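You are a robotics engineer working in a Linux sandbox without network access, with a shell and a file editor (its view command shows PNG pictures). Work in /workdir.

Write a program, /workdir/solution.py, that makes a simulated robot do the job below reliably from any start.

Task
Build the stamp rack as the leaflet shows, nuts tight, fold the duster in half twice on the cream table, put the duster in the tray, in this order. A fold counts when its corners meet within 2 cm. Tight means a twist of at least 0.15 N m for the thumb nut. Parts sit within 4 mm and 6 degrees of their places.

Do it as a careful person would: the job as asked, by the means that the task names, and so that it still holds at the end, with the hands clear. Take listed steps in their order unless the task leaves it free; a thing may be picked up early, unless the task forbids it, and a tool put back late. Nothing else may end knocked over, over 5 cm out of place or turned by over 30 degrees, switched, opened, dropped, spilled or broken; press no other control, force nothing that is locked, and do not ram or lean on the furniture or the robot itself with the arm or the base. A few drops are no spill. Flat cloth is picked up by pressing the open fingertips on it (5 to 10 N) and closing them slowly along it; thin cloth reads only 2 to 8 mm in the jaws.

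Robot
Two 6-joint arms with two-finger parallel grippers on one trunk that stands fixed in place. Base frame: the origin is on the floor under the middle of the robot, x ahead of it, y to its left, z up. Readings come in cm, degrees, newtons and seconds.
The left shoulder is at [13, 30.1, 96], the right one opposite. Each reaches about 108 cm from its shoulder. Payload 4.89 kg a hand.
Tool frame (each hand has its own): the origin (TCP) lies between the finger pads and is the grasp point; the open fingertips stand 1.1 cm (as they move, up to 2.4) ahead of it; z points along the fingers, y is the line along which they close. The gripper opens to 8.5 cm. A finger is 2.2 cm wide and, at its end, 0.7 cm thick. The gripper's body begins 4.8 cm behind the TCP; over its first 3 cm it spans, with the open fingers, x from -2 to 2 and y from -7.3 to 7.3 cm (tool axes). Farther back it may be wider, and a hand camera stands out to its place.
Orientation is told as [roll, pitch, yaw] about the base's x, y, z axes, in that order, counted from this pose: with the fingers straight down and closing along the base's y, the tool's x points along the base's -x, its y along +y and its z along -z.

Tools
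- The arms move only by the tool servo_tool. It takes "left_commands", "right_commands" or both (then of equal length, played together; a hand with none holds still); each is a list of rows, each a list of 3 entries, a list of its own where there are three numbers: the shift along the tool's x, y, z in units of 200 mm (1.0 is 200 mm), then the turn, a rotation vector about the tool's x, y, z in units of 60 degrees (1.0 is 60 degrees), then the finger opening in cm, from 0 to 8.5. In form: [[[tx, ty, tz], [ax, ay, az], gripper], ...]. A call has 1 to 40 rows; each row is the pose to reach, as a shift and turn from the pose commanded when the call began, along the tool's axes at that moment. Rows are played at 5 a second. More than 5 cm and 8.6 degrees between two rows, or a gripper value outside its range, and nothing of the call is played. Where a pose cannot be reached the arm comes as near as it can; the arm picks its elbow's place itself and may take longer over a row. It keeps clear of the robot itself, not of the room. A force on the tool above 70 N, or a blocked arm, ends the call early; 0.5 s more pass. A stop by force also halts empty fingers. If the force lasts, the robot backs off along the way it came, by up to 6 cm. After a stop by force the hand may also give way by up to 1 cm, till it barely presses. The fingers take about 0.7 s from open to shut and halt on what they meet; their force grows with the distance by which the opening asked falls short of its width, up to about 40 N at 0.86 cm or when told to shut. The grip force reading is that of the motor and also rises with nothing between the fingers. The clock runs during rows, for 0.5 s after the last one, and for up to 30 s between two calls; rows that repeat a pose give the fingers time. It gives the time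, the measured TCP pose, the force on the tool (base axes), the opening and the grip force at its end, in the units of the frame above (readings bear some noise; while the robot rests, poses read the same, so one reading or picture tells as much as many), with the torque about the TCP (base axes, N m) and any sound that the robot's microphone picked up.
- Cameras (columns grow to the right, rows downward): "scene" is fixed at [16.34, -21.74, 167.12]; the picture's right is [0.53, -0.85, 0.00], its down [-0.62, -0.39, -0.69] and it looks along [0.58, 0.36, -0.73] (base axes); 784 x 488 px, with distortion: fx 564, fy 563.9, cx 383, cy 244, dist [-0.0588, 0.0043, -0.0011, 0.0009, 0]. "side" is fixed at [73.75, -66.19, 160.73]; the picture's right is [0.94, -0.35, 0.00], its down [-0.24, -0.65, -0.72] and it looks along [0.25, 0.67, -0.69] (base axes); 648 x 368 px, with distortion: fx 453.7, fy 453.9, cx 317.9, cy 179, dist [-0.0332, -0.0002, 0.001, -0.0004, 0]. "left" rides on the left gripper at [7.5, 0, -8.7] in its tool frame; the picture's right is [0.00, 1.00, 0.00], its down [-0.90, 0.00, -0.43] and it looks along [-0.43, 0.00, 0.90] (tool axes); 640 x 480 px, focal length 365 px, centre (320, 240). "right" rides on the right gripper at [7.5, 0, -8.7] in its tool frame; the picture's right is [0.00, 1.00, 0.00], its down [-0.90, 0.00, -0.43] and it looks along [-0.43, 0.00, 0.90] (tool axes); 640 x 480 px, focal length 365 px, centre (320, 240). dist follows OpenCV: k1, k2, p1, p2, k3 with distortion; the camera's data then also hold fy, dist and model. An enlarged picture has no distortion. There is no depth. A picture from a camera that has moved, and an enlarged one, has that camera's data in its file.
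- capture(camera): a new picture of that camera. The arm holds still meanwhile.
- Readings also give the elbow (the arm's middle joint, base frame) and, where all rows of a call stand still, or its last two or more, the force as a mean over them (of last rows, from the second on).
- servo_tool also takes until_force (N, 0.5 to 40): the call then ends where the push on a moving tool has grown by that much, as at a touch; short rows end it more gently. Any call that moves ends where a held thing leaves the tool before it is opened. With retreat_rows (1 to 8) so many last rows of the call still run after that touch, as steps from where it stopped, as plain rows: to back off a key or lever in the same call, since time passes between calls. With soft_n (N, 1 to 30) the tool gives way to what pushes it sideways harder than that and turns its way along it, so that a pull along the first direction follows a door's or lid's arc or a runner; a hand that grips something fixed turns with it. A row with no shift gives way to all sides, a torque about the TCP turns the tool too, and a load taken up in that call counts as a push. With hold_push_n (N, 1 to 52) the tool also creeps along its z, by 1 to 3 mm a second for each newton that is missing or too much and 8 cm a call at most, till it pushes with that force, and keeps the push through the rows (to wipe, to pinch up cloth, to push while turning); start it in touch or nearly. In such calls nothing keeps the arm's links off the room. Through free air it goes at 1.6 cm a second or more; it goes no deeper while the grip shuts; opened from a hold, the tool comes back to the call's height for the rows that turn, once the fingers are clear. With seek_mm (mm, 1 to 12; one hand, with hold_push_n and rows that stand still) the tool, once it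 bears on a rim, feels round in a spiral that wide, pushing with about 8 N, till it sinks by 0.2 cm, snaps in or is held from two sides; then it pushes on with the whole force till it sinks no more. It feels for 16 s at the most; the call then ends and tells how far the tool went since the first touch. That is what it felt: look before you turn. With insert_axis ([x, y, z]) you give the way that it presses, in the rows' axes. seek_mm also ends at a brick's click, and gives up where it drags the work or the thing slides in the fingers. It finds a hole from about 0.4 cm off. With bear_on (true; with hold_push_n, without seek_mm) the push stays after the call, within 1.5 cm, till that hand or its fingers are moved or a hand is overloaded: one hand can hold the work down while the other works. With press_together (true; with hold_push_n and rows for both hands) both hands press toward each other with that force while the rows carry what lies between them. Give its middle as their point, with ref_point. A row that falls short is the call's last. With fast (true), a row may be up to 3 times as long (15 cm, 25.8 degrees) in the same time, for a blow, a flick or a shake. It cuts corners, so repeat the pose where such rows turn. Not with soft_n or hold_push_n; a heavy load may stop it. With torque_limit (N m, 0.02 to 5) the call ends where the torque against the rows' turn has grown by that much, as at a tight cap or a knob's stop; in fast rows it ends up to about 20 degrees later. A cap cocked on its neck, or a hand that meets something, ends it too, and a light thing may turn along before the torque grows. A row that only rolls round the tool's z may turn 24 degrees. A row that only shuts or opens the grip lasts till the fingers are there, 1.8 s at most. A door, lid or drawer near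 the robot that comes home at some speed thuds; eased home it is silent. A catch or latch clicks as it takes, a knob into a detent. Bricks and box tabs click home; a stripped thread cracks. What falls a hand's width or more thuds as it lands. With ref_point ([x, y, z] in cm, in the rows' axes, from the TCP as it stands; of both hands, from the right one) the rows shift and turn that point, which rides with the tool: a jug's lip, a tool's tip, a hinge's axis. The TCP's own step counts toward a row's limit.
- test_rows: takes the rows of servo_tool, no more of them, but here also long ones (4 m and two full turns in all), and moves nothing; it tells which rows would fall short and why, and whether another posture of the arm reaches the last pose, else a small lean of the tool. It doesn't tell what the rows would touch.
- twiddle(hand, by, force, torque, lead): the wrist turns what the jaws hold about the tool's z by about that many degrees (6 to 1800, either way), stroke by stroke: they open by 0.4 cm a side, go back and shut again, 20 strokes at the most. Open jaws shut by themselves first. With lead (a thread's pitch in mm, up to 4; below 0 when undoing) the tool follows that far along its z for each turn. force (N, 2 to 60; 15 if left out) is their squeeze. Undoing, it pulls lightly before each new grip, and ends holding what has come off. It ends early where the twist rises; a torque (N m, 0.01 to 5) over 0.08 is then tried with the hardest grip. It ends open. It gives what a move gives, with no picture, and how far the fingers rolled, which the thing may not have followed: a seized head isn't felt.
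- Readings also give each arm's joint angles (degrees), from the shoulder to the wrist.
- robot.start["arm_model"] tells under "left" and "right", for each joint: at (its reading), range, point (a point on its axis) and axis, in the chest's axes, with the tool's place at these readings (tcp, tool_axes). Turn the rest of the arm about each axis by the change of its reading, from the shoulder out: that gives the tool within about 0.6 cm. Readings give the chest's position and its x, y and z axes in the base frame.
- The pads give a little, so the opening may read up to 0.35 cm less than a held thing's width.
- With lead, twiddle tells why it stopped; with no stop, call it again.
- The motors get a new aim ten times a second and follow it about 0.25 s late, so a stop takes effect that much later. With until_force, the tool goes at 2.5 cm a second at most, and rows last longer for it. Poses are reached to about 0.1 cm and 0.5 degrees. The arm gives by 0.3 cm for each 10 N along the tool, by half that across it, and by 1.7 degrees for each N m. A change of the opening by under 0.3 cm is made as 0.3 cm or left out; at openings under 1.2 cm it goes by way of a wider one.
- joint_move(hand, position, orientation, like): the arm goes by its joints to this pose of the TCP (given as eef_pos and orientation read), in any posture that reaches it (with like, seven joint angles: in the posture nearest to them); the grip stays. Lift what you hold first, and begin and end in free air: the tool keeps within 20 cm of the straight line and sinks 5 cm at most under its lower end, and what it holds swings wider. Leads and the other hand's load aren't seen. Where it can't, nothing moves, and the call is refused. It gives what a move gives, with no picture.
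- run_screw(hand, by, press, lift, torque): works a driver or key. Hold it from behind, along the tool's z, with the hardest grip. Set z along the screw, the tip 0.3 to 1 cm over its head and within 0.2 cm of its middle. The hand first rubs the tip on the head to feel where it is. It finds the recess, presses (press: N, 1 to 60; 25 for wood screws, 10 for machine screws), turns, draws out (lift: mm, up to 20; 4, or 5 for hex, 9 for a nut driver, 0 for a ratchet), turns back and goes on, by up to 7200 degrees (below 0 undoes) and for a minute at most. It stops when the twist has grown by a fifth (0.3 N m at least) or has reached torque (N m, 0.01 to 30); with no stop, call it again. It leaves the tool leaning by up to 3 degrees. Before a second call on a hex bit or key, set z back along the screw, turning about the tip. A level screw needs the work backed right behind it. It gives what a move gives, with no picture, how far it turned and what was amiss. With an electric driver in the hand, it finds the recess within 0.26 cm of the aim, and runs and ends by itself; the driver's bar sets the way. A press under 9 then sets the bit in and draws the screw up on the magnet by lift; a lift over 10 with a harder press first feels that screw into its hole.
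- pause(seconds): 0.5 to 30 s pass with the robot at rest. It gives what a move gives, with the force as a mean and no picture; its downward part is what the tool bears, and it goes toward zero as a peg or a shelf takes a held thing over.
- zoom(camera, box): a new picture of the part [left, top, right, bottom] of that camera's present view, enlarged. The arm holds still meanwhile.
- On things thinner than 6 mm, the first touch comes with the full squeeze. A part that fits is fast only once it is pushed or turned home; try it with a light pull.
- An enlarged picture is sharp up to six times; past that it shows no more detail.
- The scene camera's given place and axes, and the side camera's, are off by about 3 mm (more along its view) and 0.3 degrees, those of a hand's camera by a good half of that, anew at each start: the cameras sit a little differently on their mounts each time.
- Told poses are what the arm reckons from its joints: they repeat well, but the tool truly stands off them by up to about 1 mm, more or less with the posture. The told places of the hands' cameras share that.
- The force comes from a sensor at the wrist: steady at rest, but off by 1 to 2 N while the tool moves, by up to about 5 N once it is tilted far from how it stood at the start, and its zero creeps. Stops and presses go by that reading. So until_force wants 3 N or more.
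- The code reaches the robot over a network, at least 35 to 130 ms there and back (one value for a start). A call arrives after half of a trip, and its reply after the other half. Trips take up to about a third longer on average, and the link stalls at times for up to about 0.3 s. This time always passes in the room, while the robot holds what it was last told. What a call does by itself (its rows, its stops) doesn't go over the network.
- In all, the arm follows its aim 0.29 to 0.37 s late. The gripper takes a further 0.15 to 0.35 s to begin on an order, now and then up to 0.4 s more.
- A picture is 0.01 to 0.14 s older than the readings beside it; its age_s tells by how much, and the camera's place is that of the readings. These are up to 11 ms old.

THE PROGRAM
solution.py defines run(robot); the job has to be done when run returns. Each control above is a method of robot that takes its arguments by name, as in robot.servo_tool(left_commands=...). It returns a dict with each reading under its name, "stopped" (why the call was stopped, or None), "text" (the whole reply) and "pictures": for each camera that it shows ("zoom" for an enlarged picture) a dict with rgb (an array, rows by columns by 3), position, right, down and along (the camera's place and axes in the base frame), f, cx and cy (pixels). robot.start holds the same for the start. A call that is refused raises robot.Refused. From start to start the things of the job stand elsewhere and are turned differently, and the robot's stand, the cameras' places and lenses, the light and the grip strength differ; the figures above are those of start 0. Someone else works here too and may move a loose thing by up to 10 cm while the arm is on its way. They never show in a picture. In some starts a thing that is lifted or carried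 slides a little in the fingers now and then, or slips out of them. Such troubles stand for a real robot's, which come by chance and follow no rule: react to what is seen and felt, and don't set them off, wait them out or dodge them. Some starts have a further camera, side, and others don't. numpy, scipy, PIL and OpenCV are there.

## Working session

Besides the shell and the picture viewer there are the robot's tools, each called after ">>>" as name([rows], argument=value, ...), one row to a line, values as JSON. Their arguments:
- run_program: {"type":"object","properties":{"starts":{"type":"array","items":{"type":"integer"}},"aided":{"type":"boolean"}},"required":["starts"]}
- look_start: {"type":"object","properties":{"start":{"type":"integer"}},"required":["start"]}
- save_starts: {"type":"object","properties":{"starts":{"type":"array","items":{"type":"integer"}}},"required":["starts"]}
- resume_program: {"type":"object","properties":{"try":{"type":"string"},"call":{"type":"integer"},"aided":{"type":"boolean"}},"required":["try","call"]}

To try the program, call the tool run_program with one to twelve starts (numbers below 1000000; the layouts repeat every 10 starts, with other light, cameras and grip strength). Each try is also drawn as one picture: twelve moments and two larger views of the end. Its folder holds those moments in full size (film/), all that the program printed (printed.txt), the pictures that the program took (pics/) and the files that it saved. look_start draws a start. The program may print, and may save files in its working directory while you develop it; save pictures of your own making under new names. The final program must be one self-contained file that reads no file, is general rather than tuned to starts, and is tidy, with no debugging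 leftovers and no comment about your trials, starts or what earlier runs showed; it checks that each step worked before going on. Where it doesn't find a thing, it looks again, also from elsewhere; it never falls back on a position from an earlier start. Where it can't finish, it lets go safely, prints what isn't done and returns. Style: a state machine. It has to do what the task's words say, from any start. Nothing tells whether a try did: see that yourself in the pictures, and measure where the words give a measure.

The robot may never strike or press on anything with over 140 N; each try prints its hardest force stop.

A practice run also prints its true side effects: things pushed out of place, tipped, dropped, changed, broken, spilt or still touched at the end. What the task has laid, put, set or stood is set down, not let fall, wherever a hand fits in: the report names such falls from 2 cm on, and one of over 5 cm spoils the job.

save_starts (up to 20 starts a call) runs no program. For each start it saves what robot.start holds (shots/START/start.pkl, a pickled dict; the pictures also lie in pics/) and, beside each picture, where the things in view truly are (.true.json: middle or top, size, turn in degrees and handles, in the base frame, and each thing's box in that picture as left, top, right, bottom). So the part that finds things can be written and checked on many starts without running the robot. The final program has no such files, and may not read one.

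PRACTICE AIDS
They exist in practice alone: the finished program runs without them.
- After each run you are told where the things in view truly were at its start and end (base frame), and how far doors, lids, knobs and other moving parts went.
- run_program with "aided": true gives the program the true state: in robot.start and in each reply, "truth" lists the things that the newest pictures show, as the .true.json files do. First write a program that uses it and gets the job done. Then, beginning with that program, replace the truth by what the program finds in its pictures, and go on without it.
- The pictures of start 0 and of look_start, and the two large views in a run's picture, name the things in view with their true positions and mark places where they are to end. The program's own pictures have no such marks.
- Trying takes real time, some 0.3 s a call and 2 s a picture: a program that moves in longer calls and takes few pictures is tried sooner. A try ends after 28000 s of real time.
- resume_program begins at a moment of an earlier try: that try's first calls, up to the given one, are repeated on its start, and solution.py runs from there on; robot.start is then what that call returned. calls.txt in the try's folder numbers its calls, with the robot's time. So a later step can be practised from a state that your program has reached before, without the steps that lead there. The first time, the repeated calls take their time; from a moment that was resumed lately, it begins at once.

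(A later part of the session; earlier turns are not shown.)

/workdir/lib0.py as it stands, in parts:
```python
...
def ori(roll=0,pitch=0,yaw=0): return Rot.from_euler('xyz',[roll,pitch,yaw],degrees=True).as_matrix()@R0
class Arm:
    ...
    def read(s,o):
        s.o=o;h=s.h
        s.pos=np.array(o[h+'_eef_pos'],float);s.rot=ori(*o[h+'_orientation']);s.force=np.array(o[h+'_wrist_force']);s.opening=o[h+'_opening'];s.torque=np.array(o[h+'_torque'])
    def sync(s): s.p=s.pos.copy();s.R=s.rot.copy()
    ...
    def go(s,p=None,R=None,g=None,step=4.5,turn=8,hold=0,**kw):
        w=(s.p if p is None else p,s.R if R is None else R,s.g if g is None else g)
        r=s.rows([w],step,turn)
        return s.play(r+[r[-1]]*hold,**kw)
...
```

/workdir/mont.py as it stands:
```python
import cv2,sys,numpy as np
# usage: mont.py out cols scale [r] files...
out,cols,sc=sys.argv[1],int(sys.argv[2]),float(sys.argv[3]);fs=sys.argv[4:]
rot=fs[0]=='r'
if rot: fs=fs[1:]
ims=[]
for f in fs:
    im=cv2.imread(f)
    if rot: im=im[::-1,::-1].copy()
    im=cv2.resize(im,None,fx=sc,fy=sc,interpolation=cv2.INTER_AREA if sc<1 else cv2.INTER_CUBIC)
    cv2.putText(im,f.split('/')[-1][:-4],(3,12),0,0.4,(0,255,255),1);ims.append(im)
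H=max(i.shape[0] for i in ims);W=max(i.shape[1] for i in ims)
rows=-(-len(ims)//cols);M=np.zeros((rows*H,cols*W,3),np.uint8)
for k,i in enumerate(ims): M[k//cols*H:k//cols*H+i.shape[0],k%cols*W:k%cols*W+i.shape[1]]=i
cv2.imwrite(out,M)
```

>>> run_program(starts=[0], aided=true)

```text
start 0: the program ran to its end; ended at 236 s after 84 calls; force stops 0; side effects: none; picture: runs/007_start0/film.png
truly, at the start (base frame, cm): stamp rack base middle [90.7, 48.0, 75.1], turned -90.0 degrees; small ink pad middle [90.5, 68.0, 74.8], turned -90.0 degrees; rack post middle [81.5, 69.0, 80.0], turned -90.0 degrees; rack post middle [81.5, 51.0, 80.0], turned -90.0 degrees; slotted bar middle [67.5, 60.0, 76.9], turned -90.0 degrees; round stamp middle [80.5, 60.0, 78.5], turned -90.0 degrees; round stamp middle [73.7, 43.9, 76.9], turned -76.0 degrees; round stamp middle [80.5, 64.6, 78.5], turned -90.0 degrees; thumb nut middle [83.6, 73.4, 74.7], turned -115.0 degrees; thumb nut middle [62.2, 51.2, 74.7], turned -169.0 degrees; stamp knob middle [87.6, 62.7, 75.1], turned -34.0 degrees; stamp knob middle [74.0, 60.0, 76.7], turned 90.0 degrees; stamp knob middle [76.1, 52.8, 76.7], turned -120.0 degrees; duster middle [82.4, 24.0, 75.9], its own corners [[76.5, 17.2, 74.1], [73.1, 26.1, 75.0], [86.7, 27.1, 74.1], [90.4, 15.4, 74.1]], 32% lying open; cream table top [98.5, 29.0, 74.0], turned -90.0 degrees; duster tray top [82.2, -10.0, 74.4], turned -65.0 degrees
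truly, at the end (base frame, cm): stamp rack base middle [90.3, 48.0, 75.1], turned -90.0 degrees; small ink pad middle [90.2, 48.0, 76.4], turned -90.0 degrees; rack post middle [97.5, 52.4, 75.8], turned -176.0 degrees; rack post middle [91.1, 39.6, 81.8], turned -91.0 degrees; slotted bar middle [81.3, 48.3, 75.9], turned -122.0 degrees; round stamp middle [80.5, 60.1, 78.5], turned -90.0 degrees; round stamp middle [73.7, 43.9, 76.9], turned -76.0 degrees; round stamp middle [80.5, 64.7, 78.5], turned -90.0 degrees; thumb nut middle [90.2, 56.3, 76.9], turned -141.0 degrees; thumb nut middle [61.8, 43.6, 74.7], turned -176.0 degrees; stamp knob middle [87.6, 62.7, 75.1], turned -34.0 degrees; stamp knob middle [74.0, 60.1, 76.7], turned 90.0 degrees; stamp knob middle [76.1, 52.9, 76.7], turned -120.0 degrees; duster middle [82.4, 24.0, 75.9], its own corners [[76.5, 17.2, 74.1], [73.1, 26.1, 75.0], [86.7, 27.1, 74.1], [90.4, 15.4, 74.1]], 32% lying open; cream table top [98.5, 29.0, 74.0], turned -90.0 degrees; duster tray top [82.2, -10.0, 74.4], turned -65.0 degrees
 F [ 0.2 -1.1  8.1] Tz -0.02 op 1.59 39.4 t 67.7
   >> the left tool went since the first touch: [-0.02, 0.05, -0.04]
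   T [([90.3, 48.0, 75.1], -90.0, 0), ([90.9, 39.6, 81.8], -90.0, 0)]
over [90.39 56.82 85.51] F [ 0.  -0.2  0.5] Tz 0.0 op 1.59 39.6 t 83.2
   >> 
seek [90.43 56.86 85.28] F [-2.8 -1.6  9.8] Tz 0.0 op 1.59 40.0 t 100.7
   >> the left tool went since the first touch: [0.04, 0.05, -0.04]
   T [([90.3, 48.0, 75.1], -90.0, 0), ([91.0, 56.9, 81.8], -88.0, 0), ([90.9, 39.6, 81.8], -90.0, 0)]
over [90.51 45.67 88.66] F [-1.6  0.  22.3] Tz 0.01 op 4.0 39.3 t 118.4
   >> 
seek [90.57 45.79 88.71] F [-0.8 -0.8  8.9] Tz -0.01 op 4.0 39.2 t 135.3
   >> the left tool went since the first touch: [0.06, 0.12, 0.02]
   T [([90.3, 48.0, 75.1], -90.0, 0)]
over [90.68 39.21 89.73] F [-2.1 -1.1 27.4] Tz 0.01 op 0.0 27.7 t 153.2
   >> 
seek [90.67 38.98 89.77] F [ 0.5 -0.4  4.4] Tz -0.01 op 0.0 28.0 t 170.1
   >> the left tool went since the first touch: [-0.01, -0.24, 0.03]
tw [90.68 38.97 89.77] F [ 0.1 -0.2  0. ] Tz -0.01 op 0.0 28.3 t 172.2
   >> fingers rolled: 0.0 | strokes: 0 | stopped: the jaws are shut, and hold nothing
[0.2, 0.1, -0.3] the jaws are shut, and hold nothing
tw [90.68 38.97 89.77] F [ 0.2 -0.2  0.2] Tz -0.01 op 0.0 27.9 t 174.4
   >> fingers rolled: 0.0 | strokes: 0 | stopped: the jaws are shut, and hold nothing
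[0.2, 0.1, -0.3] the jaws are shut, and hold nothing
tw [90.68 38.97 89.77] F [ 0.3 -0.2  0.2] Tz 0.0 op 0.0 28.4 t 176.6
   >> fingers rolled: 0.0 | strokes: 0 | stopped: the jaws are shut, and hold nothing
[0.2, 0.1, -0.3] the jaws are shut, and hold nothing
   T [([90.3, 48.0, 75.1], -90.0, 0)]
over [90.65 56.75 88.54] F [-0.6 -0.8 -0.1] Tz -0.02 op 2.44 40.3 t 194.7
   >> 
seek [90.66 56.77 80.54] F [ 0.  -0.4 -0.1] Tz 0.01 op 2.44 39.8 t 207.4
   >> 
tw [90.64 56.78 80.18] F [-0.2 -0.8  0. ] Tz -0.01 op 0.0 31.8 t 228.4
   >> fingers rolled: 130.0 | strokes: 2 | stopped: the grip shut on nothing
[-0.3, -0.1, 49.8] the grip shut on nothing
tw [90.64 56.78 80.18] F [-0.2 -0.4 -0.2] Tz -0.01 op 0.0 32.3 t 230.6
   >> fingers rolled: 0.0 | strokes: 0 | stopped: the jaws are shut, and hold nothing
[-0.3, -0.1, 49.8] the jaws are shut, and hold nothing
tw [90.64 56.78 80.18] F [-0.6 -0.6 -0.1] Tz -0.01 op 0.0 32.2 t 232.8
   >> fingers rolled: 0.0 | strokes: 0 | stopped: the jaws are shut, and hold nothing
[-0.3, -0.1, 49.8] the jaws are shut, and hold nothing
   T [([90.3, 48.0, 75.1], -90.0, 0), ([90.2, 56.3, 76.9], -141.0, 0)]
```

```bash
cd /workdir; d=$(ls -d runs/* | tail -1); python3 mont.py tmp/a.png 3 0.6 r $(ls $d/pics/*.png | grep -v /000_)
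```

```text
(no output)
```

View /workdir/tmp/a.png

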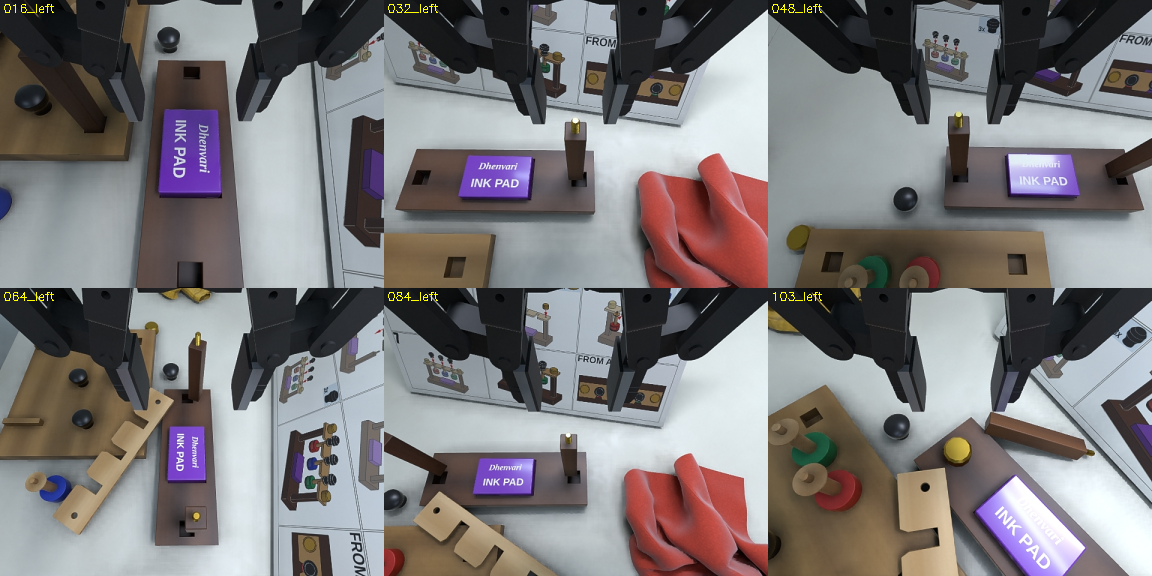

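```bash
cd /workdir; head -6 runs/007_start0/printed.txt; cat lib0.py > solution.py; cat > exp1.py <<'E'
def tip(g): return np.sqrt(5.715**2-(g/2-.6)**2)-3.285
def extra(o):
    return ' | '.join(l for l in o['text'].split('\n') if not l.startswith(('left_','right_','chest','clock','left joints')))[:230].replace('(left hand): the force on the tool changed by as much as was asked; the commanded pose now lies on the row\'s line, as far along as the tool got','F')
def run(robot):
    L=Arm(robot,'left')
    def say(t): print(t,L.pos,L.o['left_orientation'],'F',L.force,'Tz',L.torque[2],'op',L.opening,L.o['left_grip_force'],'t',L.o['clock'],extra(L.o))
    def T(name):
        o=robot.capture(camera='left')
        print('   T',[(t['centre'],t['yaw'],t['tilt']) for t in o['truth'] if t['name']in(name,'stamp rack base') and t['centre'][0]>88])
        return o['truth']
    def fine(p,R,n=3):
        p=np.array(p,float);L.go(p,R,step=2,hold=1);es=[]
        for i in range(n+1):
            e=p-L.pos;dR=R@L.rot.T;a=np.degrees(Rot.from_matrix(dR).magnitude());es.append((round(float(np.linalg.norm(e[:2])),2),round(float(a),1)))
            if i==n or(np.linalg.norm(e[:2])<0.025 and a<0.2): break
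            L.go(L.p+e,dR@L.R,hold=1)
        print('   fine',es);L.p,L.R=p,R
    def pick(name,x,y,zt,w,yaw,m=1.2,up=95):
        L.go([L.p[0],L.p[1],max(L.p[2],up-3)]);L.go([x,y,up-3],ori(0,0,yaw),g=w+m)
        if name:
            c=[t['centre'] for t in robot.capture(camera='left')['truth'] if t['name']==name];c=min(c,key=lambda c:np.hypot(c[0]-x,c[1]-y));print(name,x,y,c);x,y=c[:2]
        fine([x,y,zt+tip(w)+2],ori(0,0,yaw));L.go([x,y,zt+tip(w)],step=1,hold=1);L.go(g=0);say('grip');off=np.array([x,y])-L.pos[:2];L.go([x,y,up],step=3)
    def put(x,y,z,yaw,F,dz):
        L.go([x,y,L.p[2]],ori(0,0,yaw));L.go([x,y,z+1.5]);fine([x,y,z+0.3],ori(0,0,yaw))
        L.go([x,y,z-dz],step=0.15,until_force=F);say('in')
    def rel(g): L.go(g=g);L.go(L.p+[0,0,6],step=2)
    pick(None,90.5,68,74.8,4.6,90);put(90.7,48,77+tip(4.6),90,6,1.5);rel(5.6);T('small ink pad')
    for y0,y1 in((51,39.2),(69,56.8)):
        pick(None,81.5,y0,81.4,1.6,0,up=96);put(90.7,y1,83.2+tip(1.6),0,5,3)
        L.go(L.p-[0,0,2.5],step=0.1,until_force=25);say('push')
        L.go(L.p+[0,0,0.5],step=0.05,until_force=30);say('pull')
        L.go(L.p-[0,0,1],step=0.1,until_force=6);say('push')
        rel(3.5);T('rack post')
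    pick(None,67.5,57.6,76.2,4,90,up=96);put(90.5,45.6,85.3+tip(4),90,5,2.5);rel(5);T('slotted bar')
    for x0,y0,yw,y1 in((62.2,51.2,0,39.2),(83.6,73.4,-90,56.8)):
        pick('thumb nut',x0,y0,74.35,2.45,yw);put(90.7,y1,86.2+tip(2.45),0,4,2)
        for k in range(3):
            o=robot.twiddle(hand='left',by=1800,force=20,torque=0.25,lead=1.25);L.read(o);L.sync();L.g=L.opening;say('tw')
            if o['stopped']: break
        rel(4);T('thumb nut')
E
cat exp1.py >> solution.py
```

```text
over [90.69 47.99 79.37] F [ 0.  -0.6 -0.5] Tz 0.0 op 4.6 40.2 t 16.1
   >> 
seek [90.18 48.   78.52] F [-3.8 -7.9  7.7] Tz 0.27 op 4.6 40.0 t 33.8
   >> the left tool went since the first touch: [-0.49, -0.01, 0.0]
   T [([90.3, 47.9, 75.1], -90.0, 0), ([90.2, 48.0, 76.4], -90.0, 0)]
over [90.84 39.54 85.37] F [-0.1  0.   0.3] Tz -0.01 op 1.59 40.1 t 50.5
```

>>> run_program(starts=[0], aided=true)

```text
start 0: the program ran to its end; ended at 373 s after 124 calls; force stops 0; side effects: none; picture: runs/008_start0/film.png
truly, at the start (base frame, cm): stamp rack base middle [90.7, 48.0, 75.1], turned -90.0 degrees; small ink pad middle [90.5, 68.0, 74.8], turned -90.0 degrees; rack post middle [81.5, 69.0, 80.0], turned -90.0 degrees; rack post middle [81.5, 51.0, 80.0], turned -90.0 degrees; slotted bar middle [67.5, 60.0, 76.9], turned -90.0 degrees; round stamp middle [80.5, 60.0, 78.5], turned -90.0 degrees; round stamp middle [73.7, 43.9, 76.9], turned -76.0 degrees; round stamp middle [80.5, 64.6, 78.5], turned -90.0 degrees; thumb nut middle [83.6, 73.4, 74.7], turned -115.0 degrees; thumb nut middle [62.2, 51.2, 74.7], turned -169.0 degrees; stamp knob middle [87.6, 62.7, 75.1], turned -34.0 degrees; stamp knob middle [74.0, 60.0, 76.7], turned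 90.0 degrees; stamp knob middle [76.1, 52.8, 76.7], turned -120.0 degrees; duster middle [82.4, 24.0, 75.9], its own corners [[76.5, 17.2, 74.1], [73.1, 26.1, 75.0], [86.7, 27.1, 74.1], [90.4, 15.4, 74.1]], 32% lying open; cream table top [98.5, 29.0, 74.0], turned -90.0 degrees; duster tray top [82.2, -10.0, 74.4], turned -65.0 degrees
truly, at the end (base frame, cm): stamp rack base middle [91.0, 48.3, 75.1], turned -94.0 degrees; small ink pad middle [88.3, 48.4, 77.0], turned -92.0 degrees; rack post middle [91.6, 57.0, 80.2], turned -94.0 degrees; rack post middle [90.4, 39.5, 80.2], turned -96.0 degrees; slotted bar middle [90.8, 48.2, 84.7], turned -94.0 degrees; round stamp middle [80.5, 60.0, 78.5], turned -90.0 degrees; round stamp middle [73.7, 43.9, 76.9], turned -76.0 degrees; round stamp middle [80.5, 64.6, 78.5], turned -90.0 degrees; thumb nut middle [90.1, 57.0, 85.7], turned 31.0 degrees; thumb nut middle [90.4, 39.5, 85.7], turned 162.0 degrees; stamp knob middle [87.6, 62.7, 75.1], turned -34.0 degrees; stamp knob middle [74.0, 60.0, 76.7], turned 90.0 degrees; stamp knob middle [76.1, 52.8, 76.7], turned -120.0 degrees; duster middle [82.4, 24.0, 75.9], its own corners [[76.5, 17.2, 74.1], [73.1, 26.1, 75.0], [86.7, 27.1, 74.1], [90.4, 15.4, 74.1]], 32% lying open; cream table top [98.5, 29.0, 74.0], turned -90.0 degrees; duster tray top [82.2, -10.0, 74.4], turned -65.0 degrees
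, -0.1, -0.3] F [-0.5 -0.4 -0.1] Tz 0.0 op 1.59 39.9 t 70.5 
   fine [(0.08, 0.3), (0.06, 0.2), (0.1, 0.2), (0.04, 0.5)]
in [90.73 56.8  84.03] [-0.2, 0.3, -0.3] F [-0.6  0.5  0.6] Tz 0.0 op 1.59 39.4 t 84.4 stopped in row 16 F
push [90.77 56.78 84.  ] [0.0, 0.0, -0.3] F [-1.3 -0.6  3.4] Tz 0.0 op 1.59 39.6 t 88.3 stopped in row 17 F
pull [90.76 56.77 84.37] [-0.1, 0.0, -0.3] F [-0.6  0.  -0.2] Tz 0.0 op 1.59 39.5 t 91.0 
push [90.77 56.76 84.02] [-0.1, 0.0, -0.3] F [ 0.1 -0.1  0.5] Tz 0.01 op 1.59 40.1 t 93.5 stopped in row 10 F
   T [([90.7, 48.0, 75.1], -90.0, 0), ([90.7, 56.8, 80.2], -90.0, 0), ([90.6, 39.2, 80.2], -90.0, 0)]
   fine [(0.05, 0.4), (0.06, 0.1), (0.03, 0.1), (0.06, 0.1)]
grip [67.45 57.63 78.49] [-0.1, 0.0, 90.1] F [-0.6 -0.5  0.4] Tz 0.01 op 4.0 39.4 t 108.2 
   fine [(0.11, 0.1), (0.03, 0.6), (0.02, 0.1)]
in [90.51 45.62 86.28] [-0.1, -0.1, 90.1] F [-0.4 -0.4  1. ] Tz 0.02 op 4.0 39.7 t 119.7 stopped in row 14 F
   T [([90.7, 48.0, 75.1], -90.0, 0), ([90.5, 48.0, 84.7], -90.0, 0)]
thumb nut 62.2 51.2 [62.2, 51.2, 74.7]
   fine [(0.14, 0.6), (0.06, 0.5), (0.04, 0.4), (0.03, 0.4)]
grip [62.19 51.27 76.74] [0.1, 0.2, 0.3] F [-0.8 -0.8  0.7] Tz 0.0 op 2.44 39.1 t 134.3 
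   fine [(0.19, 0.4), (0.02, 0.4), (0.04, 0.4), (0.04, 0.4)]
in [90.72 39.19 88.32] [0.2, 0.2, -0.2] F [-0.6 -0.7  0.9] Tz 0.01 op 2.44 39.9 t 147.3 stopped in row 7 F
tw [90.63 39.12 88.07] [1.0, -0.8, -140.5] F [-0.7 -0.9 -0.4] Tz -0.01 op 3.72 0.1 t 211.9 fingers rolled: 1040.0 | strokes: 7
tw [90.58 39.33 87.88] [0.2, -0.5, -140.8] F [-0.3 -0.7  0.4] Tz -0.01 op 3.72 0.0 t 274.4 fingers rolled: 900.0 | strokes: 6
tw [90.38 39.3  87.91] [0.3, 0.6, 27.3] F [-0.6 -0.5  0. ] Tz 0.0 op 3.72 0.2 t 310.4 fingers rolled: 229.0 | strokes: 4 | stopped: the twist at the wrist rose to the torque asked for
   T [([91.0, 48.3, 75.1], -94.0, 0), ([90.4, 39.5, 85.7], 162.0, 0)]
thumb nut 83.6 73.4 [83.6, 73.4, 74.7]
   fine [(0.01, 0.4), (0.01, 0.4), (0.01, 0.3), (0.02, 0.4)]
grip [83.58 73.39 76.78] [0.0, 0.4, -89.8] F [-0.9 -0.3  0.2] Tz -0.01 op 2.48 39.7 t 326.1 
   fine [(0.1, 0.4), (0.04, 0.2), (0.04, 0.2), (0.07, 0.5)]
in [90.69 56.73 88.56] [0.1, 0.5, 0.0] F [-1.  -0.4  0.3] Tz -0.02 op 2.48 39.6 t 338.4 stopped in row 6 F
tw [90.73 56.91 88.81] [0.0, 0.4, 50.0] F [-1.7 -0.4  0.7] Tz 0.01 op 0.0 32.5 t 370.4 fingers rolled: 310.0 | strokes: 3 | stopped: the grip shut on nothing
   T [([91.0, 48.3, 75.1], -94.0, 0), ([90.1, 57.0, 85.7], 31.0, 0), ([90.4, 39.5, 85.7], 162.0, 0)]
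```

```bash
cd /workdir; d=$(ls -d runs/* | tail -1); head -c $(( $(stat -c %s $d/printed.txt) - 2300 )) $d/printed.txt; tail -2 $d/calls.txt
```

```text
   fine [(0.03, 0.1), (0.09, 0.1), (0.01, 0.1)]
grip [90.54 68.   77.01] [-0.1, 0.1, 89.9] F [ 0.2 -0.8 -0.1] Tz 0.0 op 4.6 40.1 t 12.4 
SHORT clock: 22.3
left_eef_pos: [90.76, 48.03, 79.95]
left_orientation: [-0.2, 0.1, 90.1]
left_wrist_force: [-3.1, -1.3, 32.1]
left_torque: [0.08, 0.04, 0.0]
left_opening: 0.0
left_grip_force: 30.6
left_joint angles: [-13.2, 60.3, 0.0, 49.1, 109.6, 89.9, 77.0]
left_elbow: [42.1, 49.69, 117.0]
right_eef_po
   fine [(0.07, 0.2), (0.06, 0.2), (0.04, 0.6), (0.07, 0.2)]
in [90.87 48.08 79.93] [-0.2, 0.0, 90.1] F [-1.3 -1.   3.3] Tz 0.0 op 0.0 31.1 t 23.5 stopped in row 3 F
   T [([90.7, 48.0, 75.1], -90.0, 0)]
   fine [(0.05, 0.4), (0.12, 0.3), (0.07, 0.5), (0.06, 0.4)]
grip [81.46 51.01 83.85] [-0.2, 0.1, 0.3] F [-0.2 -0.2  0.2] Tz -0.02 op 1.59 40.1 t 38.2 
   fine [(0.06, 0.4), (0.06, 0.4), (0.05, 0.3), (0.07, 0.6)]
in [90.75 39.15 85.84] [0.3, 0.3, 0.3] F [ 0.4 -1.1  0.5] Tz 0.01 op 1.59 39.6 t 47.8 stopped in row 3 F
push [90.79 39.15 85.82] [0.2, -0.2, 0.2] F [ 0.1 -0.9  3.1] Tz -0.01 op 1.59 39.3 t 51.7 stopped in row 17 F
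pull [90.69 39.08 86.17] [0.2, -0.1, 0.2] F [-0.1 -1.  -0.7] Tz -0.02 op 1.59 40.1 t 54.4 
push [90.65 39.17 85.23] [0.2, 0.0, 0.2] F [-0.5 -0.2 -0.5] Tz -0.01 op 1.59 39.8 t 57.0 
   T [([90.7, 48.0, 75.1], -90.0, 0), ([90.6, 39.2, 80.2], -90.0, 0)]
   fine [(0.1, 0.5), (0.04, 0.3), (0.04, 0.5), (0.08, 0.2)]
grip [81.47 68.93 83.83] [0.0, -0.1, -0.3] F [-0.5 -0.4 -0.1] Tz 0.0 op 1.59 39.9 t 70.5 
   fine [(0.08, 0.3), (0.06, 0.2), (0.1, 0.2), (0.04, 0.5)]
in [90.73 56.8  84.03] [-0.2, 0.3, -0.3] F [-0.6  0.5  0.6] Tz 0.0 op 1.59 39.4123 373.2 s servo_tool
124 373.2 s capture
```

```bash
cd /workdir
grep -n " 147.3 " runs/008_start0/calls.txt; cat lib0.py > solution.py; sed -n '1,/def rel(g)/p' exp1.py >> solution.py; cat >> solution.py <<'E'
    L.g=0
    def roll(deg,g,dz,pre=0,post=None,**kw):
        n=int(np.ceil(abs(deg)/23.5))
        rows=[[[0,0,0],[0,0,0],g]]*pre+[[[0,0,dz/20*i/n],[0,0,deg/60*i/n],g] for i in range(1,n+1)]
        if post is not None: rows.append(rows[-1][:2]+[post])
        L.read(robot.servo_tool(left_commands=rows,**kw))
    roll(150,0,0.04,torque_limit=0.1);say('roll')
    for k in range(10):
        roll(-300,3.4,0,pre=1,post=0)
        if k<2: say('back')
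        roll(300,0,0.083,torque_limit=0.1);say('roll')
        if L.o['stopped']: break
    print(L.o["left joints allow a turn about the tool's z of"])
    L.read(robot.servo_tool(left_commands=[[[0,0,0],[0,0,0],0]]*5+[[[0,0,0],[0,0,i/60],0] for i in range(1,31)],hold_push_n=12,torque_limit=0.3));say('tight')
    L.read(robot.pause(seconds=0.5));say('pause')
    L.sync();rel(4);T('thumb nut')
    L.go([80,45,94],ori(),hold=2)
    rng=np.random.default_rng(0);out=[]
    for d in [[0,0,-1],[0,0,-.3],[0,0,0],[.05,0,0],[.05,0,0],[.05,0,0],[-.05,0,0],[-.05,0,0],[0,.05,0],[0,.05,0],[0,-.05,0],[0,-.05,0],[0,0,-.2],[0,0,-.2],[0,0,-.2],[0,0,.3],[0,0,-.2],[0,0,-.2]]:
        L.go(L.p+d);print(d,(L.pos-L.p).round(2),L.o['left_orientation'])
    for x0,y0,k in((80.5,60,5),(80.5,64.6,-5)):
        pick('round stamp',x0,y0,75.6+4.25,2.2,90,up=96)
        L.go([88,48,97],ori());b=[t for t in T('slotted bar') if t['name']=='slotted bar'][0]
        a=np.radians(b['yaw']+90);u=np.array([np.cos(a),np.sin(a),0]);v=np.array([-u[1],u[0],0]);c=np.array(b['centre'])+.2*u+k*v;c[2]=85+tip(2.2)
        R=ori(0,0,b['yaw']+90)
        L.go(c-4.6*u+[0,0,8],R);fine(c-4.6*u+[0,0,.6],R,1);L.go(c+[0,0,.6],step=.5,until_force=4);say('slid');L.go(c+[0,0,.08]);rel(3.2);T('round stamp')
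    for x0,y0,k in((74,60,0),(76.1,52.8,1)):
        pick('stamp knob',x0,y0,75.6+.6,2.6,0,up=96)
        L.go([90,48,97],ori());s=[t['centre'] for t in T('round stamp') if t['name']=='round stamp' and t['centre'][0]>88][k]
        put(s[0]+k*.1,s[1],86.2+.6+tip(2.6),0,4,1.5)
        for F in(8,14,22,30): L.go(L.p-[0,0,1.6],step=.1,until_force=F);say(f'push{F}')
        L.go(L.p+[0,0,.4],step=.1);say('pull');T('round stamp');L.go(L.p-[0,0,.4],step=.1)
        rel(3.6);T('stamp knob')
E
```

```text
97:97 147.3 s servo_tool
```

>>> resume_program(try="008_start0", call=97, aided=true)

```text
start 0: the program ran to its end; ended at 382 s after 137 calls; force stops 0; side effects: none; picture: runs/009_start0/film.png
truly, at the start (base frame, cm): stamp rack base middle [90.7, 48.0, 75.1], turned -90.0 degrees; small ink pad middle [90.5, 68.0, 74.8], turned -90.0 degrees; rack post middle [81.5, 69.0, 80.0], turned -90.0 degrees; rack post middle [81.5, 51.0, 80.0], turned -90.0 degrees; slotted bar middle [67.5, 60.0, 76.9], turned -90.0 degrees; round stamp middle [80.5, 60.0, 78.5], turned -90.0 degrees; round stamp middle [73.7, 43.9, 76.9], turned -76.0 degrees; round stamp middle [80.5, 64.6, 78.5], turned -90.0 degrees; thumb nut middle [83.6, 73.4, 74.7], turned -115.0 degrees; thumb nut middle [62.2, 51.2, 74.7], turned -169.0 degrees; stamp knob middle [87.6, 62.7, 75.1], turned -34.0 degrees; stamp knob middle [74.0, 60.0, 76.7], turned 90.0 degrees; stamp knob middle [76.1, 52.8, 76.7], turned -120.0 degrees; duster middle [82.4, 24.0, 75.9], its own corners [[76.5, 17.2, 74.1], [73.1, 26.1, 75.0], [86.7, 27.1, 74.1], [90.4, 15.4, 74.1]], 32% lying open; cream table top [98.5, 29.0, 74.0], turned -90.0 degrees; duster tray top [82.2, -10.0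, 74.4], turned -65.0 degrees
truly, at the end (base frame, cm): stamp rack base middle [90.6, 48.0, 75.1], turned -90.0 degrees; small ink pad middle [88.0, 48.0, 77.0], turned -89.0 degrees; rack post middle [90.7, 56.8, 80.2], turned -90.0 degrees; rack post middle [90.6, 39.2, 80.2], turned -92.0 degrees; slotted bar middle [90.4, 48.0, 84.7], turned -90.0 degrees; round stamp middle [90.7, 53.1, 83.2], turned -178.0 degrees; round stamp middle [73.7, 43.9, 76.9], turned -76.0 degrees; round stamp middle [90.6, 43.1, 83.2], turned 173.0 degrees; thumb nut middle [83.6, 73.4, 74.7], turned -115.0 degrees; thumb nut middle [90.6, 39.2, 85.7], turned 174.0 degrees; stamp knob middle [87.6, 62.7, 75.1], turned -34.0 degrees; stamp knob middle [90.7, 53.1, 86.4], turned 90.0 degrees; stamp knob middle [100.2, 49.8, 75.1], turned 98.0 degrees; duster middle [82.4, 24.0, 75.9], its own corners [[76.5, 17.2, 74.1], [73.1, 26.1, 75.0], [86.7, 27.1, 74.1], [90.4, 15.4, 74.1]], 32% lying open; cream table top [98.5, 29.0, 74.0], turned -90.0 degrees; duster tray top [82.2, -10.0, 74.4], turned -65.0 degrees
69 53.13 88.38] [0.0, -0.1, 0.1] F [-1.1  0.   1.3] Tz -0.01 op 2.6 39.8 t 320.9 stopped in row 12 F
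push14 [90.69 53.14 88.38] [0.0, -0.5, 0.1] F [-0.8 -1.1  2.5] Tz 0.0 op 2.6 40.0 t 323.6 stopped in row 11 F
push22 [90.68 53.1  88.28] [-0.3, -0.6, 0.1] F [-0.7 -1.6  3. ] Tz -0.01 op 2.6 40.3 t 327.6 heard: snap | stopped in row 16 F
push30 [90.66 53.11 88.25] [-0.1, -0.6, 0.1] F [-1.1 -2.1 28.9] Tz -0.02 op 2.6 40.2 t 331.4 
pull [90.66 53.11 88.25] [-0.1, -0.5, 0.1] F [-0.6 -1.8 22.5] Tz -0.02 op 2.6 39.8 t 333.1 
   T [([90.6, 48.0, 75.1], -90.0, 0), ([90.7, 53.2, 83.2], -178.0, 0), ([90.8, 43.1, 83.2], -180.0, 0)]
SHORT clock: 334.8
left_eef_pos: [90.67, 53.11, 88.25]
left_orientation: [-0.1, -0.6, 0.1]
left_wrist_force: [-1.4, -2.1, 29.0]
left_torque: [-0.05, -0.05, -0.02]
left_opening: 2.6
left_grip_force: 39.7
left_joint angles: [-16.6, 56.9, 0.0, 43.3, 100.7, 89.7, -16.5]
left_elbow: [40.29, 51.5, 119.19]
right
SHORT clock: 338.2
left_eef_pos: [90.6, 53.17, 92.55]
left_orientation: [0.0, 0.1, 0.1]
left_wrist_force: [-0.8, -0.4, -0.3]
left_torque: [0.08, -0.11, -0.02]
left_opening: 3.6
left_grip_force: 0.0
left_joint angles: [-16.5, 56.0, 0.0, 38.3, 94.2, 90.0, -16.5]
left_elbow: [39.98, 51.38, 119.69]
right_eef_
   T [([90.6, 48.0, 75.1], -90.0, 0), ([90.7, 53.1, 86.4], 90.0, 0)]
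stamp knob 76.1 52.8 [76.1, 52.8, 76.7]
   fine [(0.13, 0.1), (0.1, 0.1), (0.04, 0.1), (0.05, 0.4)]
grip [76.04 52.82 78.63] [0.3, 0.1, 0.0] F [-0.4 -0.6  0.2] Tz 0.02 op 2.56 39.8 t 350.5 
   T [([90.6, 48.0, 75.1], -90.0, 0), ([90.7, 53.1, 83.2], -178.0, 0), ([90.8, 43.1, 83.2], -180.0, 0)]
   fine [(0.04, 0.4), (0.06, 0.1), (0.07, 0.1), (0.01, 0.1)]
in [90.98 43.11 89.14] [-0.1, -0.1, 0.0] F [-1.1  0.1  0.9] Tz -0.02 op 2.56 40.4 t 363.9 stopped in row 6 F
push8 [90.96 43.11 89.14] [-0.1, -0.1, 0.0] F [-1.5 -0.8  0.8] Tz -0.01 op 2.56 39.9 t 365.7 stopped in row 6 F
push14 [91.01 43.1  89.13] [0.2, -0.1, 0.0] F [-1.1 -1.   2.7] Tz 0.0 op 2.56 39.6 t 368.3 stopped in row 10 F
push22 [91.   43.15 89.12] [-0.1, -0.1, 0.0] F [-0.2 -1.7  3.6] Tz 0.0 op 2.56 39.6 t 371.9 stopped in row 15 F
push30 [91.09 43.23 88.76] [0.0, -0.2, 0.1] F [ 1.5 -0.7 21.1] Tz 0.04 op 2.56 39.6 t 375.8 
pull [91.12 43.2  88.36] [0.1, -0.1, 0.1] F [ 2.1 -1.6 10. ] Tz 0.01 op 2.56 40.3 t 377.4 
   T [([90.6, 48.0, 75.1], -90.0, 0), ([90.2, 53.1, 83.2], -178.0, 4), ([90.3, 43.2, 83.2], 180.0, 4)]
   T [([90.6, 48.0, 75.1], -90.0, 0), ([90.7, 53.1, 86.4], 90.0, 0), ([100.2, 49.8, 75.1], 98.0, 180)]
```

```bash
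cd /workdir; d=$(ls -d runs/* | tail -1); head -c $(( $(stat -c %s $d/printed.txt) - 2400 )) $d/printed.txt; tail -2 $d/calls.txt
```

```text
roll [90.66 39.19 88.29] [0.2, 0.2, -150.1] F [-0.1 -0.7 -0.3] Tz 0.02 op 2.44 39.5 t 149.4 
back [90.65 39.17 88.31] [-0.3, 0.1, 150.0] F [-0.3 -0.7  0.8] Tz -0.02 op 2.44 39.1 t 154.3 
roll [90.67 39.22 88.2 ] [0.2, 0.0, -150.1] F [ 0.1 -0.2  0.3] Tz 0.01 op 2.44 39.5 t 158.7 
back [90.66 39.21 88.13] [0.1, 0.0, 149.7] F [-0.4 -0.6  0.7] Tz -0.01 op 2.4 39.7 t 163.8 
roll [90.64 39.22 88.05] [0.1, -0.1, -150.2] F [ 0.4 -0.2  0.3] Tz 0.01 op 2.4 39.6 t 167.4 
roll [90.64 39.2  88.01] [0.1, 0.0, -150.4] F [-0.3 -0.4  0.3] Tz 0.0 op 2.4 39.9 t 176.4 
roll [90.67 39.21 87.93] [0.0, 0.0, -150.1] F [-0.9 -0.5  0.6] Tz 0.02 op 2.4 39.2 t 185.1 
roll [90.71 39.22 87.86] [0.0, 0.0, -150.2] F [-0.3 -0.5  0. ] Tz 0.0 op 2.4 39.6 t 193.6 
roll [90.7  39.24 87.77] [0.0, -0.1, -150.2] F [-0.8 -1.  -0.5] Tz 0.01 op 2.44 39.8 t 201.7 
roll [90.69 39.24 87.74] [-0.1, -0.1, -74.5] F [ 0.7 -0.2  0. ] Tz -0.22 op 2.4 40.3 t 210.6 stopped in row 11 (left hand): the torque grew by the amount asked; the commanded pose is now the measured one
[90.0, -250.0]
tight [90.65 39.23 87.69] [0.2, -0.4, -85.0] F [-1.1 -0.3  1.2] Tz 0.01 op 2.44 40.0 t 216.0 stopped in row 19 (left hand): the torque grew by the amount asked; the commanded pose is now the measured one
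pause [90.66 39.23 87.69] [0.1, -0.4, -85.0] F [-0.6 -0.3  0.3] Tz 0.02 op 2.44 39.5 t 217.1 
   T [([90.6, 48.0, 75.1], -90.0, 0), ([90.6, 39.2, 85.7], 173.0, 0)]
[0, 0, -1] [ 0.05  0.07 -0.07] [-0.3, 0.0, -0.5]
[0, 0, -0.3] [ 0.06  0.06 -0.06] [-0.3, 0.0, -0.5]
[0, 0, 0] [ 0.06  0.06 -0.05] [-0.3, 0.0, -0.5]
[0.05, 0, 0] [ 0.01  0.06 -0.05] [-0.3, 0.0, -0.5]
[0.05, 0, 0] [ 0.1   0.03 -0.07] [-0.3, 0.0, -0.5]
[0.05, 0, 0] [ 0.05  0.03 -0.06] [-0.3, 0.0, -0.5]
[-0.05, 0, 0] [ 0.1   0.03 -0.06] [-0.3, 0.0, -0.5]
[-0.05, 0, 0] [ 0.03  0.07 -0.04] [-0.3, -0.1, -0.5]
[0, 0.05, 0] [ 0.12  0.06 -0.06] [-0.3, 0.0, -0.5]
[0, 0.05, 0] [ 0.12  0.01 -0.05] [-0.3, 0.0, -0.5]
[0, -0.05, 0] [ 0.12  0.06 -0.05] [-0.3, 0.0, -0.5]
[0, -0.05, 0] [ 0.12  0.11 -0.05] [-0.3, 0.0, -0.5]
[0, 0, -0.2] [ 0.03  0.07 -0.03] [-0.3, 0.0, -0.5]
[0, 0, -0.2] [ 0.02  0.06 -0.04] [-0.3, 0.0, -0.5]
[0, 0, -0.2] [ 0.01  0.07 -0.1 ] [-0.3, 0.0, -0.5]
[0, 0, 0.3] [ 0.01  0.07 -0.07] [-0.3, -0.1, -0.5]
[0, 0, -0.2] [ 0.03  0.05 -0.09] [-0.3, 0.0, -0.5]
[0, 0, -0.2] [ 0.03  0.05 -0.04] [-0.3, 0.0, -0.5]
round stamp 80.5 60 [80.5, 60.0, 78.5]
   fine [(0.13, 0.4), (0.02, 0.4), (0.02, 0.5), (0.02, 0.4)]
grip [80.49 59.98 82.34] [0.3, -0.1, 90.2] F [-0.7 -0.5  0.3] Tz 0.0 op 2.2 39.8 t 250.2 
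   T [([90.6, 48.0, 75.1], -90.0, 0), ([90.5, 48.0, 84.7], -90.0, 0)]
   fine [(0.02, 0.3), (0.02, 0.2)]
slid [90.7  53.03 88.04] [0.0, 0.1, -0.2] F [-0.9 -0.1  0.3] Tz -0.01 op 2.2 39.6 t 261.5 
   T [([90.6, 48.0, 75.1], -90.0, 0), ([90.7, 53.1, 83.2], 179.0, 0)]
round stamp 80.5 64.6 [80.5, 64.6, 78.5]
   fine [(0.05, 0.5), (0.04, 0.3), (0.04, 0.4), (0.04, 0.3)]
grip [80.44 64.55 82.29] [0.1, 0.2, 89.8] F [-0.7 -0.2 -0.2] Tz 0.01 op 2.2 39.4 t 278.2 
   T [([90.6, 48.0, 75.1], -90.0, 0), ([90.5, 48.0, 84.7], -90.0, 0)]
   fine [(0.1, 0.1), (0.02, 0.1)]
slid [90.73 43.06 87.96] [0.0, 0.1, 0.1] F [-1.2  0.  -0.1] Tz 0.01 op 2.2 39.6 t 289.7 
   T [([90.6, 48.0, 75.1], -90.0, 0), ([90.6, 53.1, 83.2], 180.0, 0), ([90.7, 43.1, 83.2], -180.0, 0)]
stamp knob 74 60 [74.0, 60.0, 76.7]
   fine [(0.14, 0.3), (0.09, 0.2), (0.07, 0.2), (0.07, 0.5)]
grip [73.99 59.94 78.58] [-0.4, -0.2, -0.3] F [-0.6 -0.8  0.3] Tz 0.01 op 2.6 40.7 t 304.1 
   T [([90.6, 48.0, 75.1], -90.0, 0), ([90.6, 53.1, 83.2], 180.0, 0), ([90.7, 43.1, 83.2], -180.0, 0)]
   fine [(0.13, 0.4), (0.04, 0.1), (0.04, 0.1), (0.07, 0.1)]
in [90.68 53.14 88.95] [0.0, -0.1, 0.1] F [-0.6 -0.8  1.6] Tz 0.01 op 2.6 39.6 t 317.9 stopped in row 7 F
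push8 [90.69 53.13 88.38] [0.0, -0.1, 0.1] F [-1.1  0.   1.3] Tz -0.01 op 2.6 39.8 t 320.9 stopped in row 12 F233 382.1 s servo_tool
234 382.2 s capture
```

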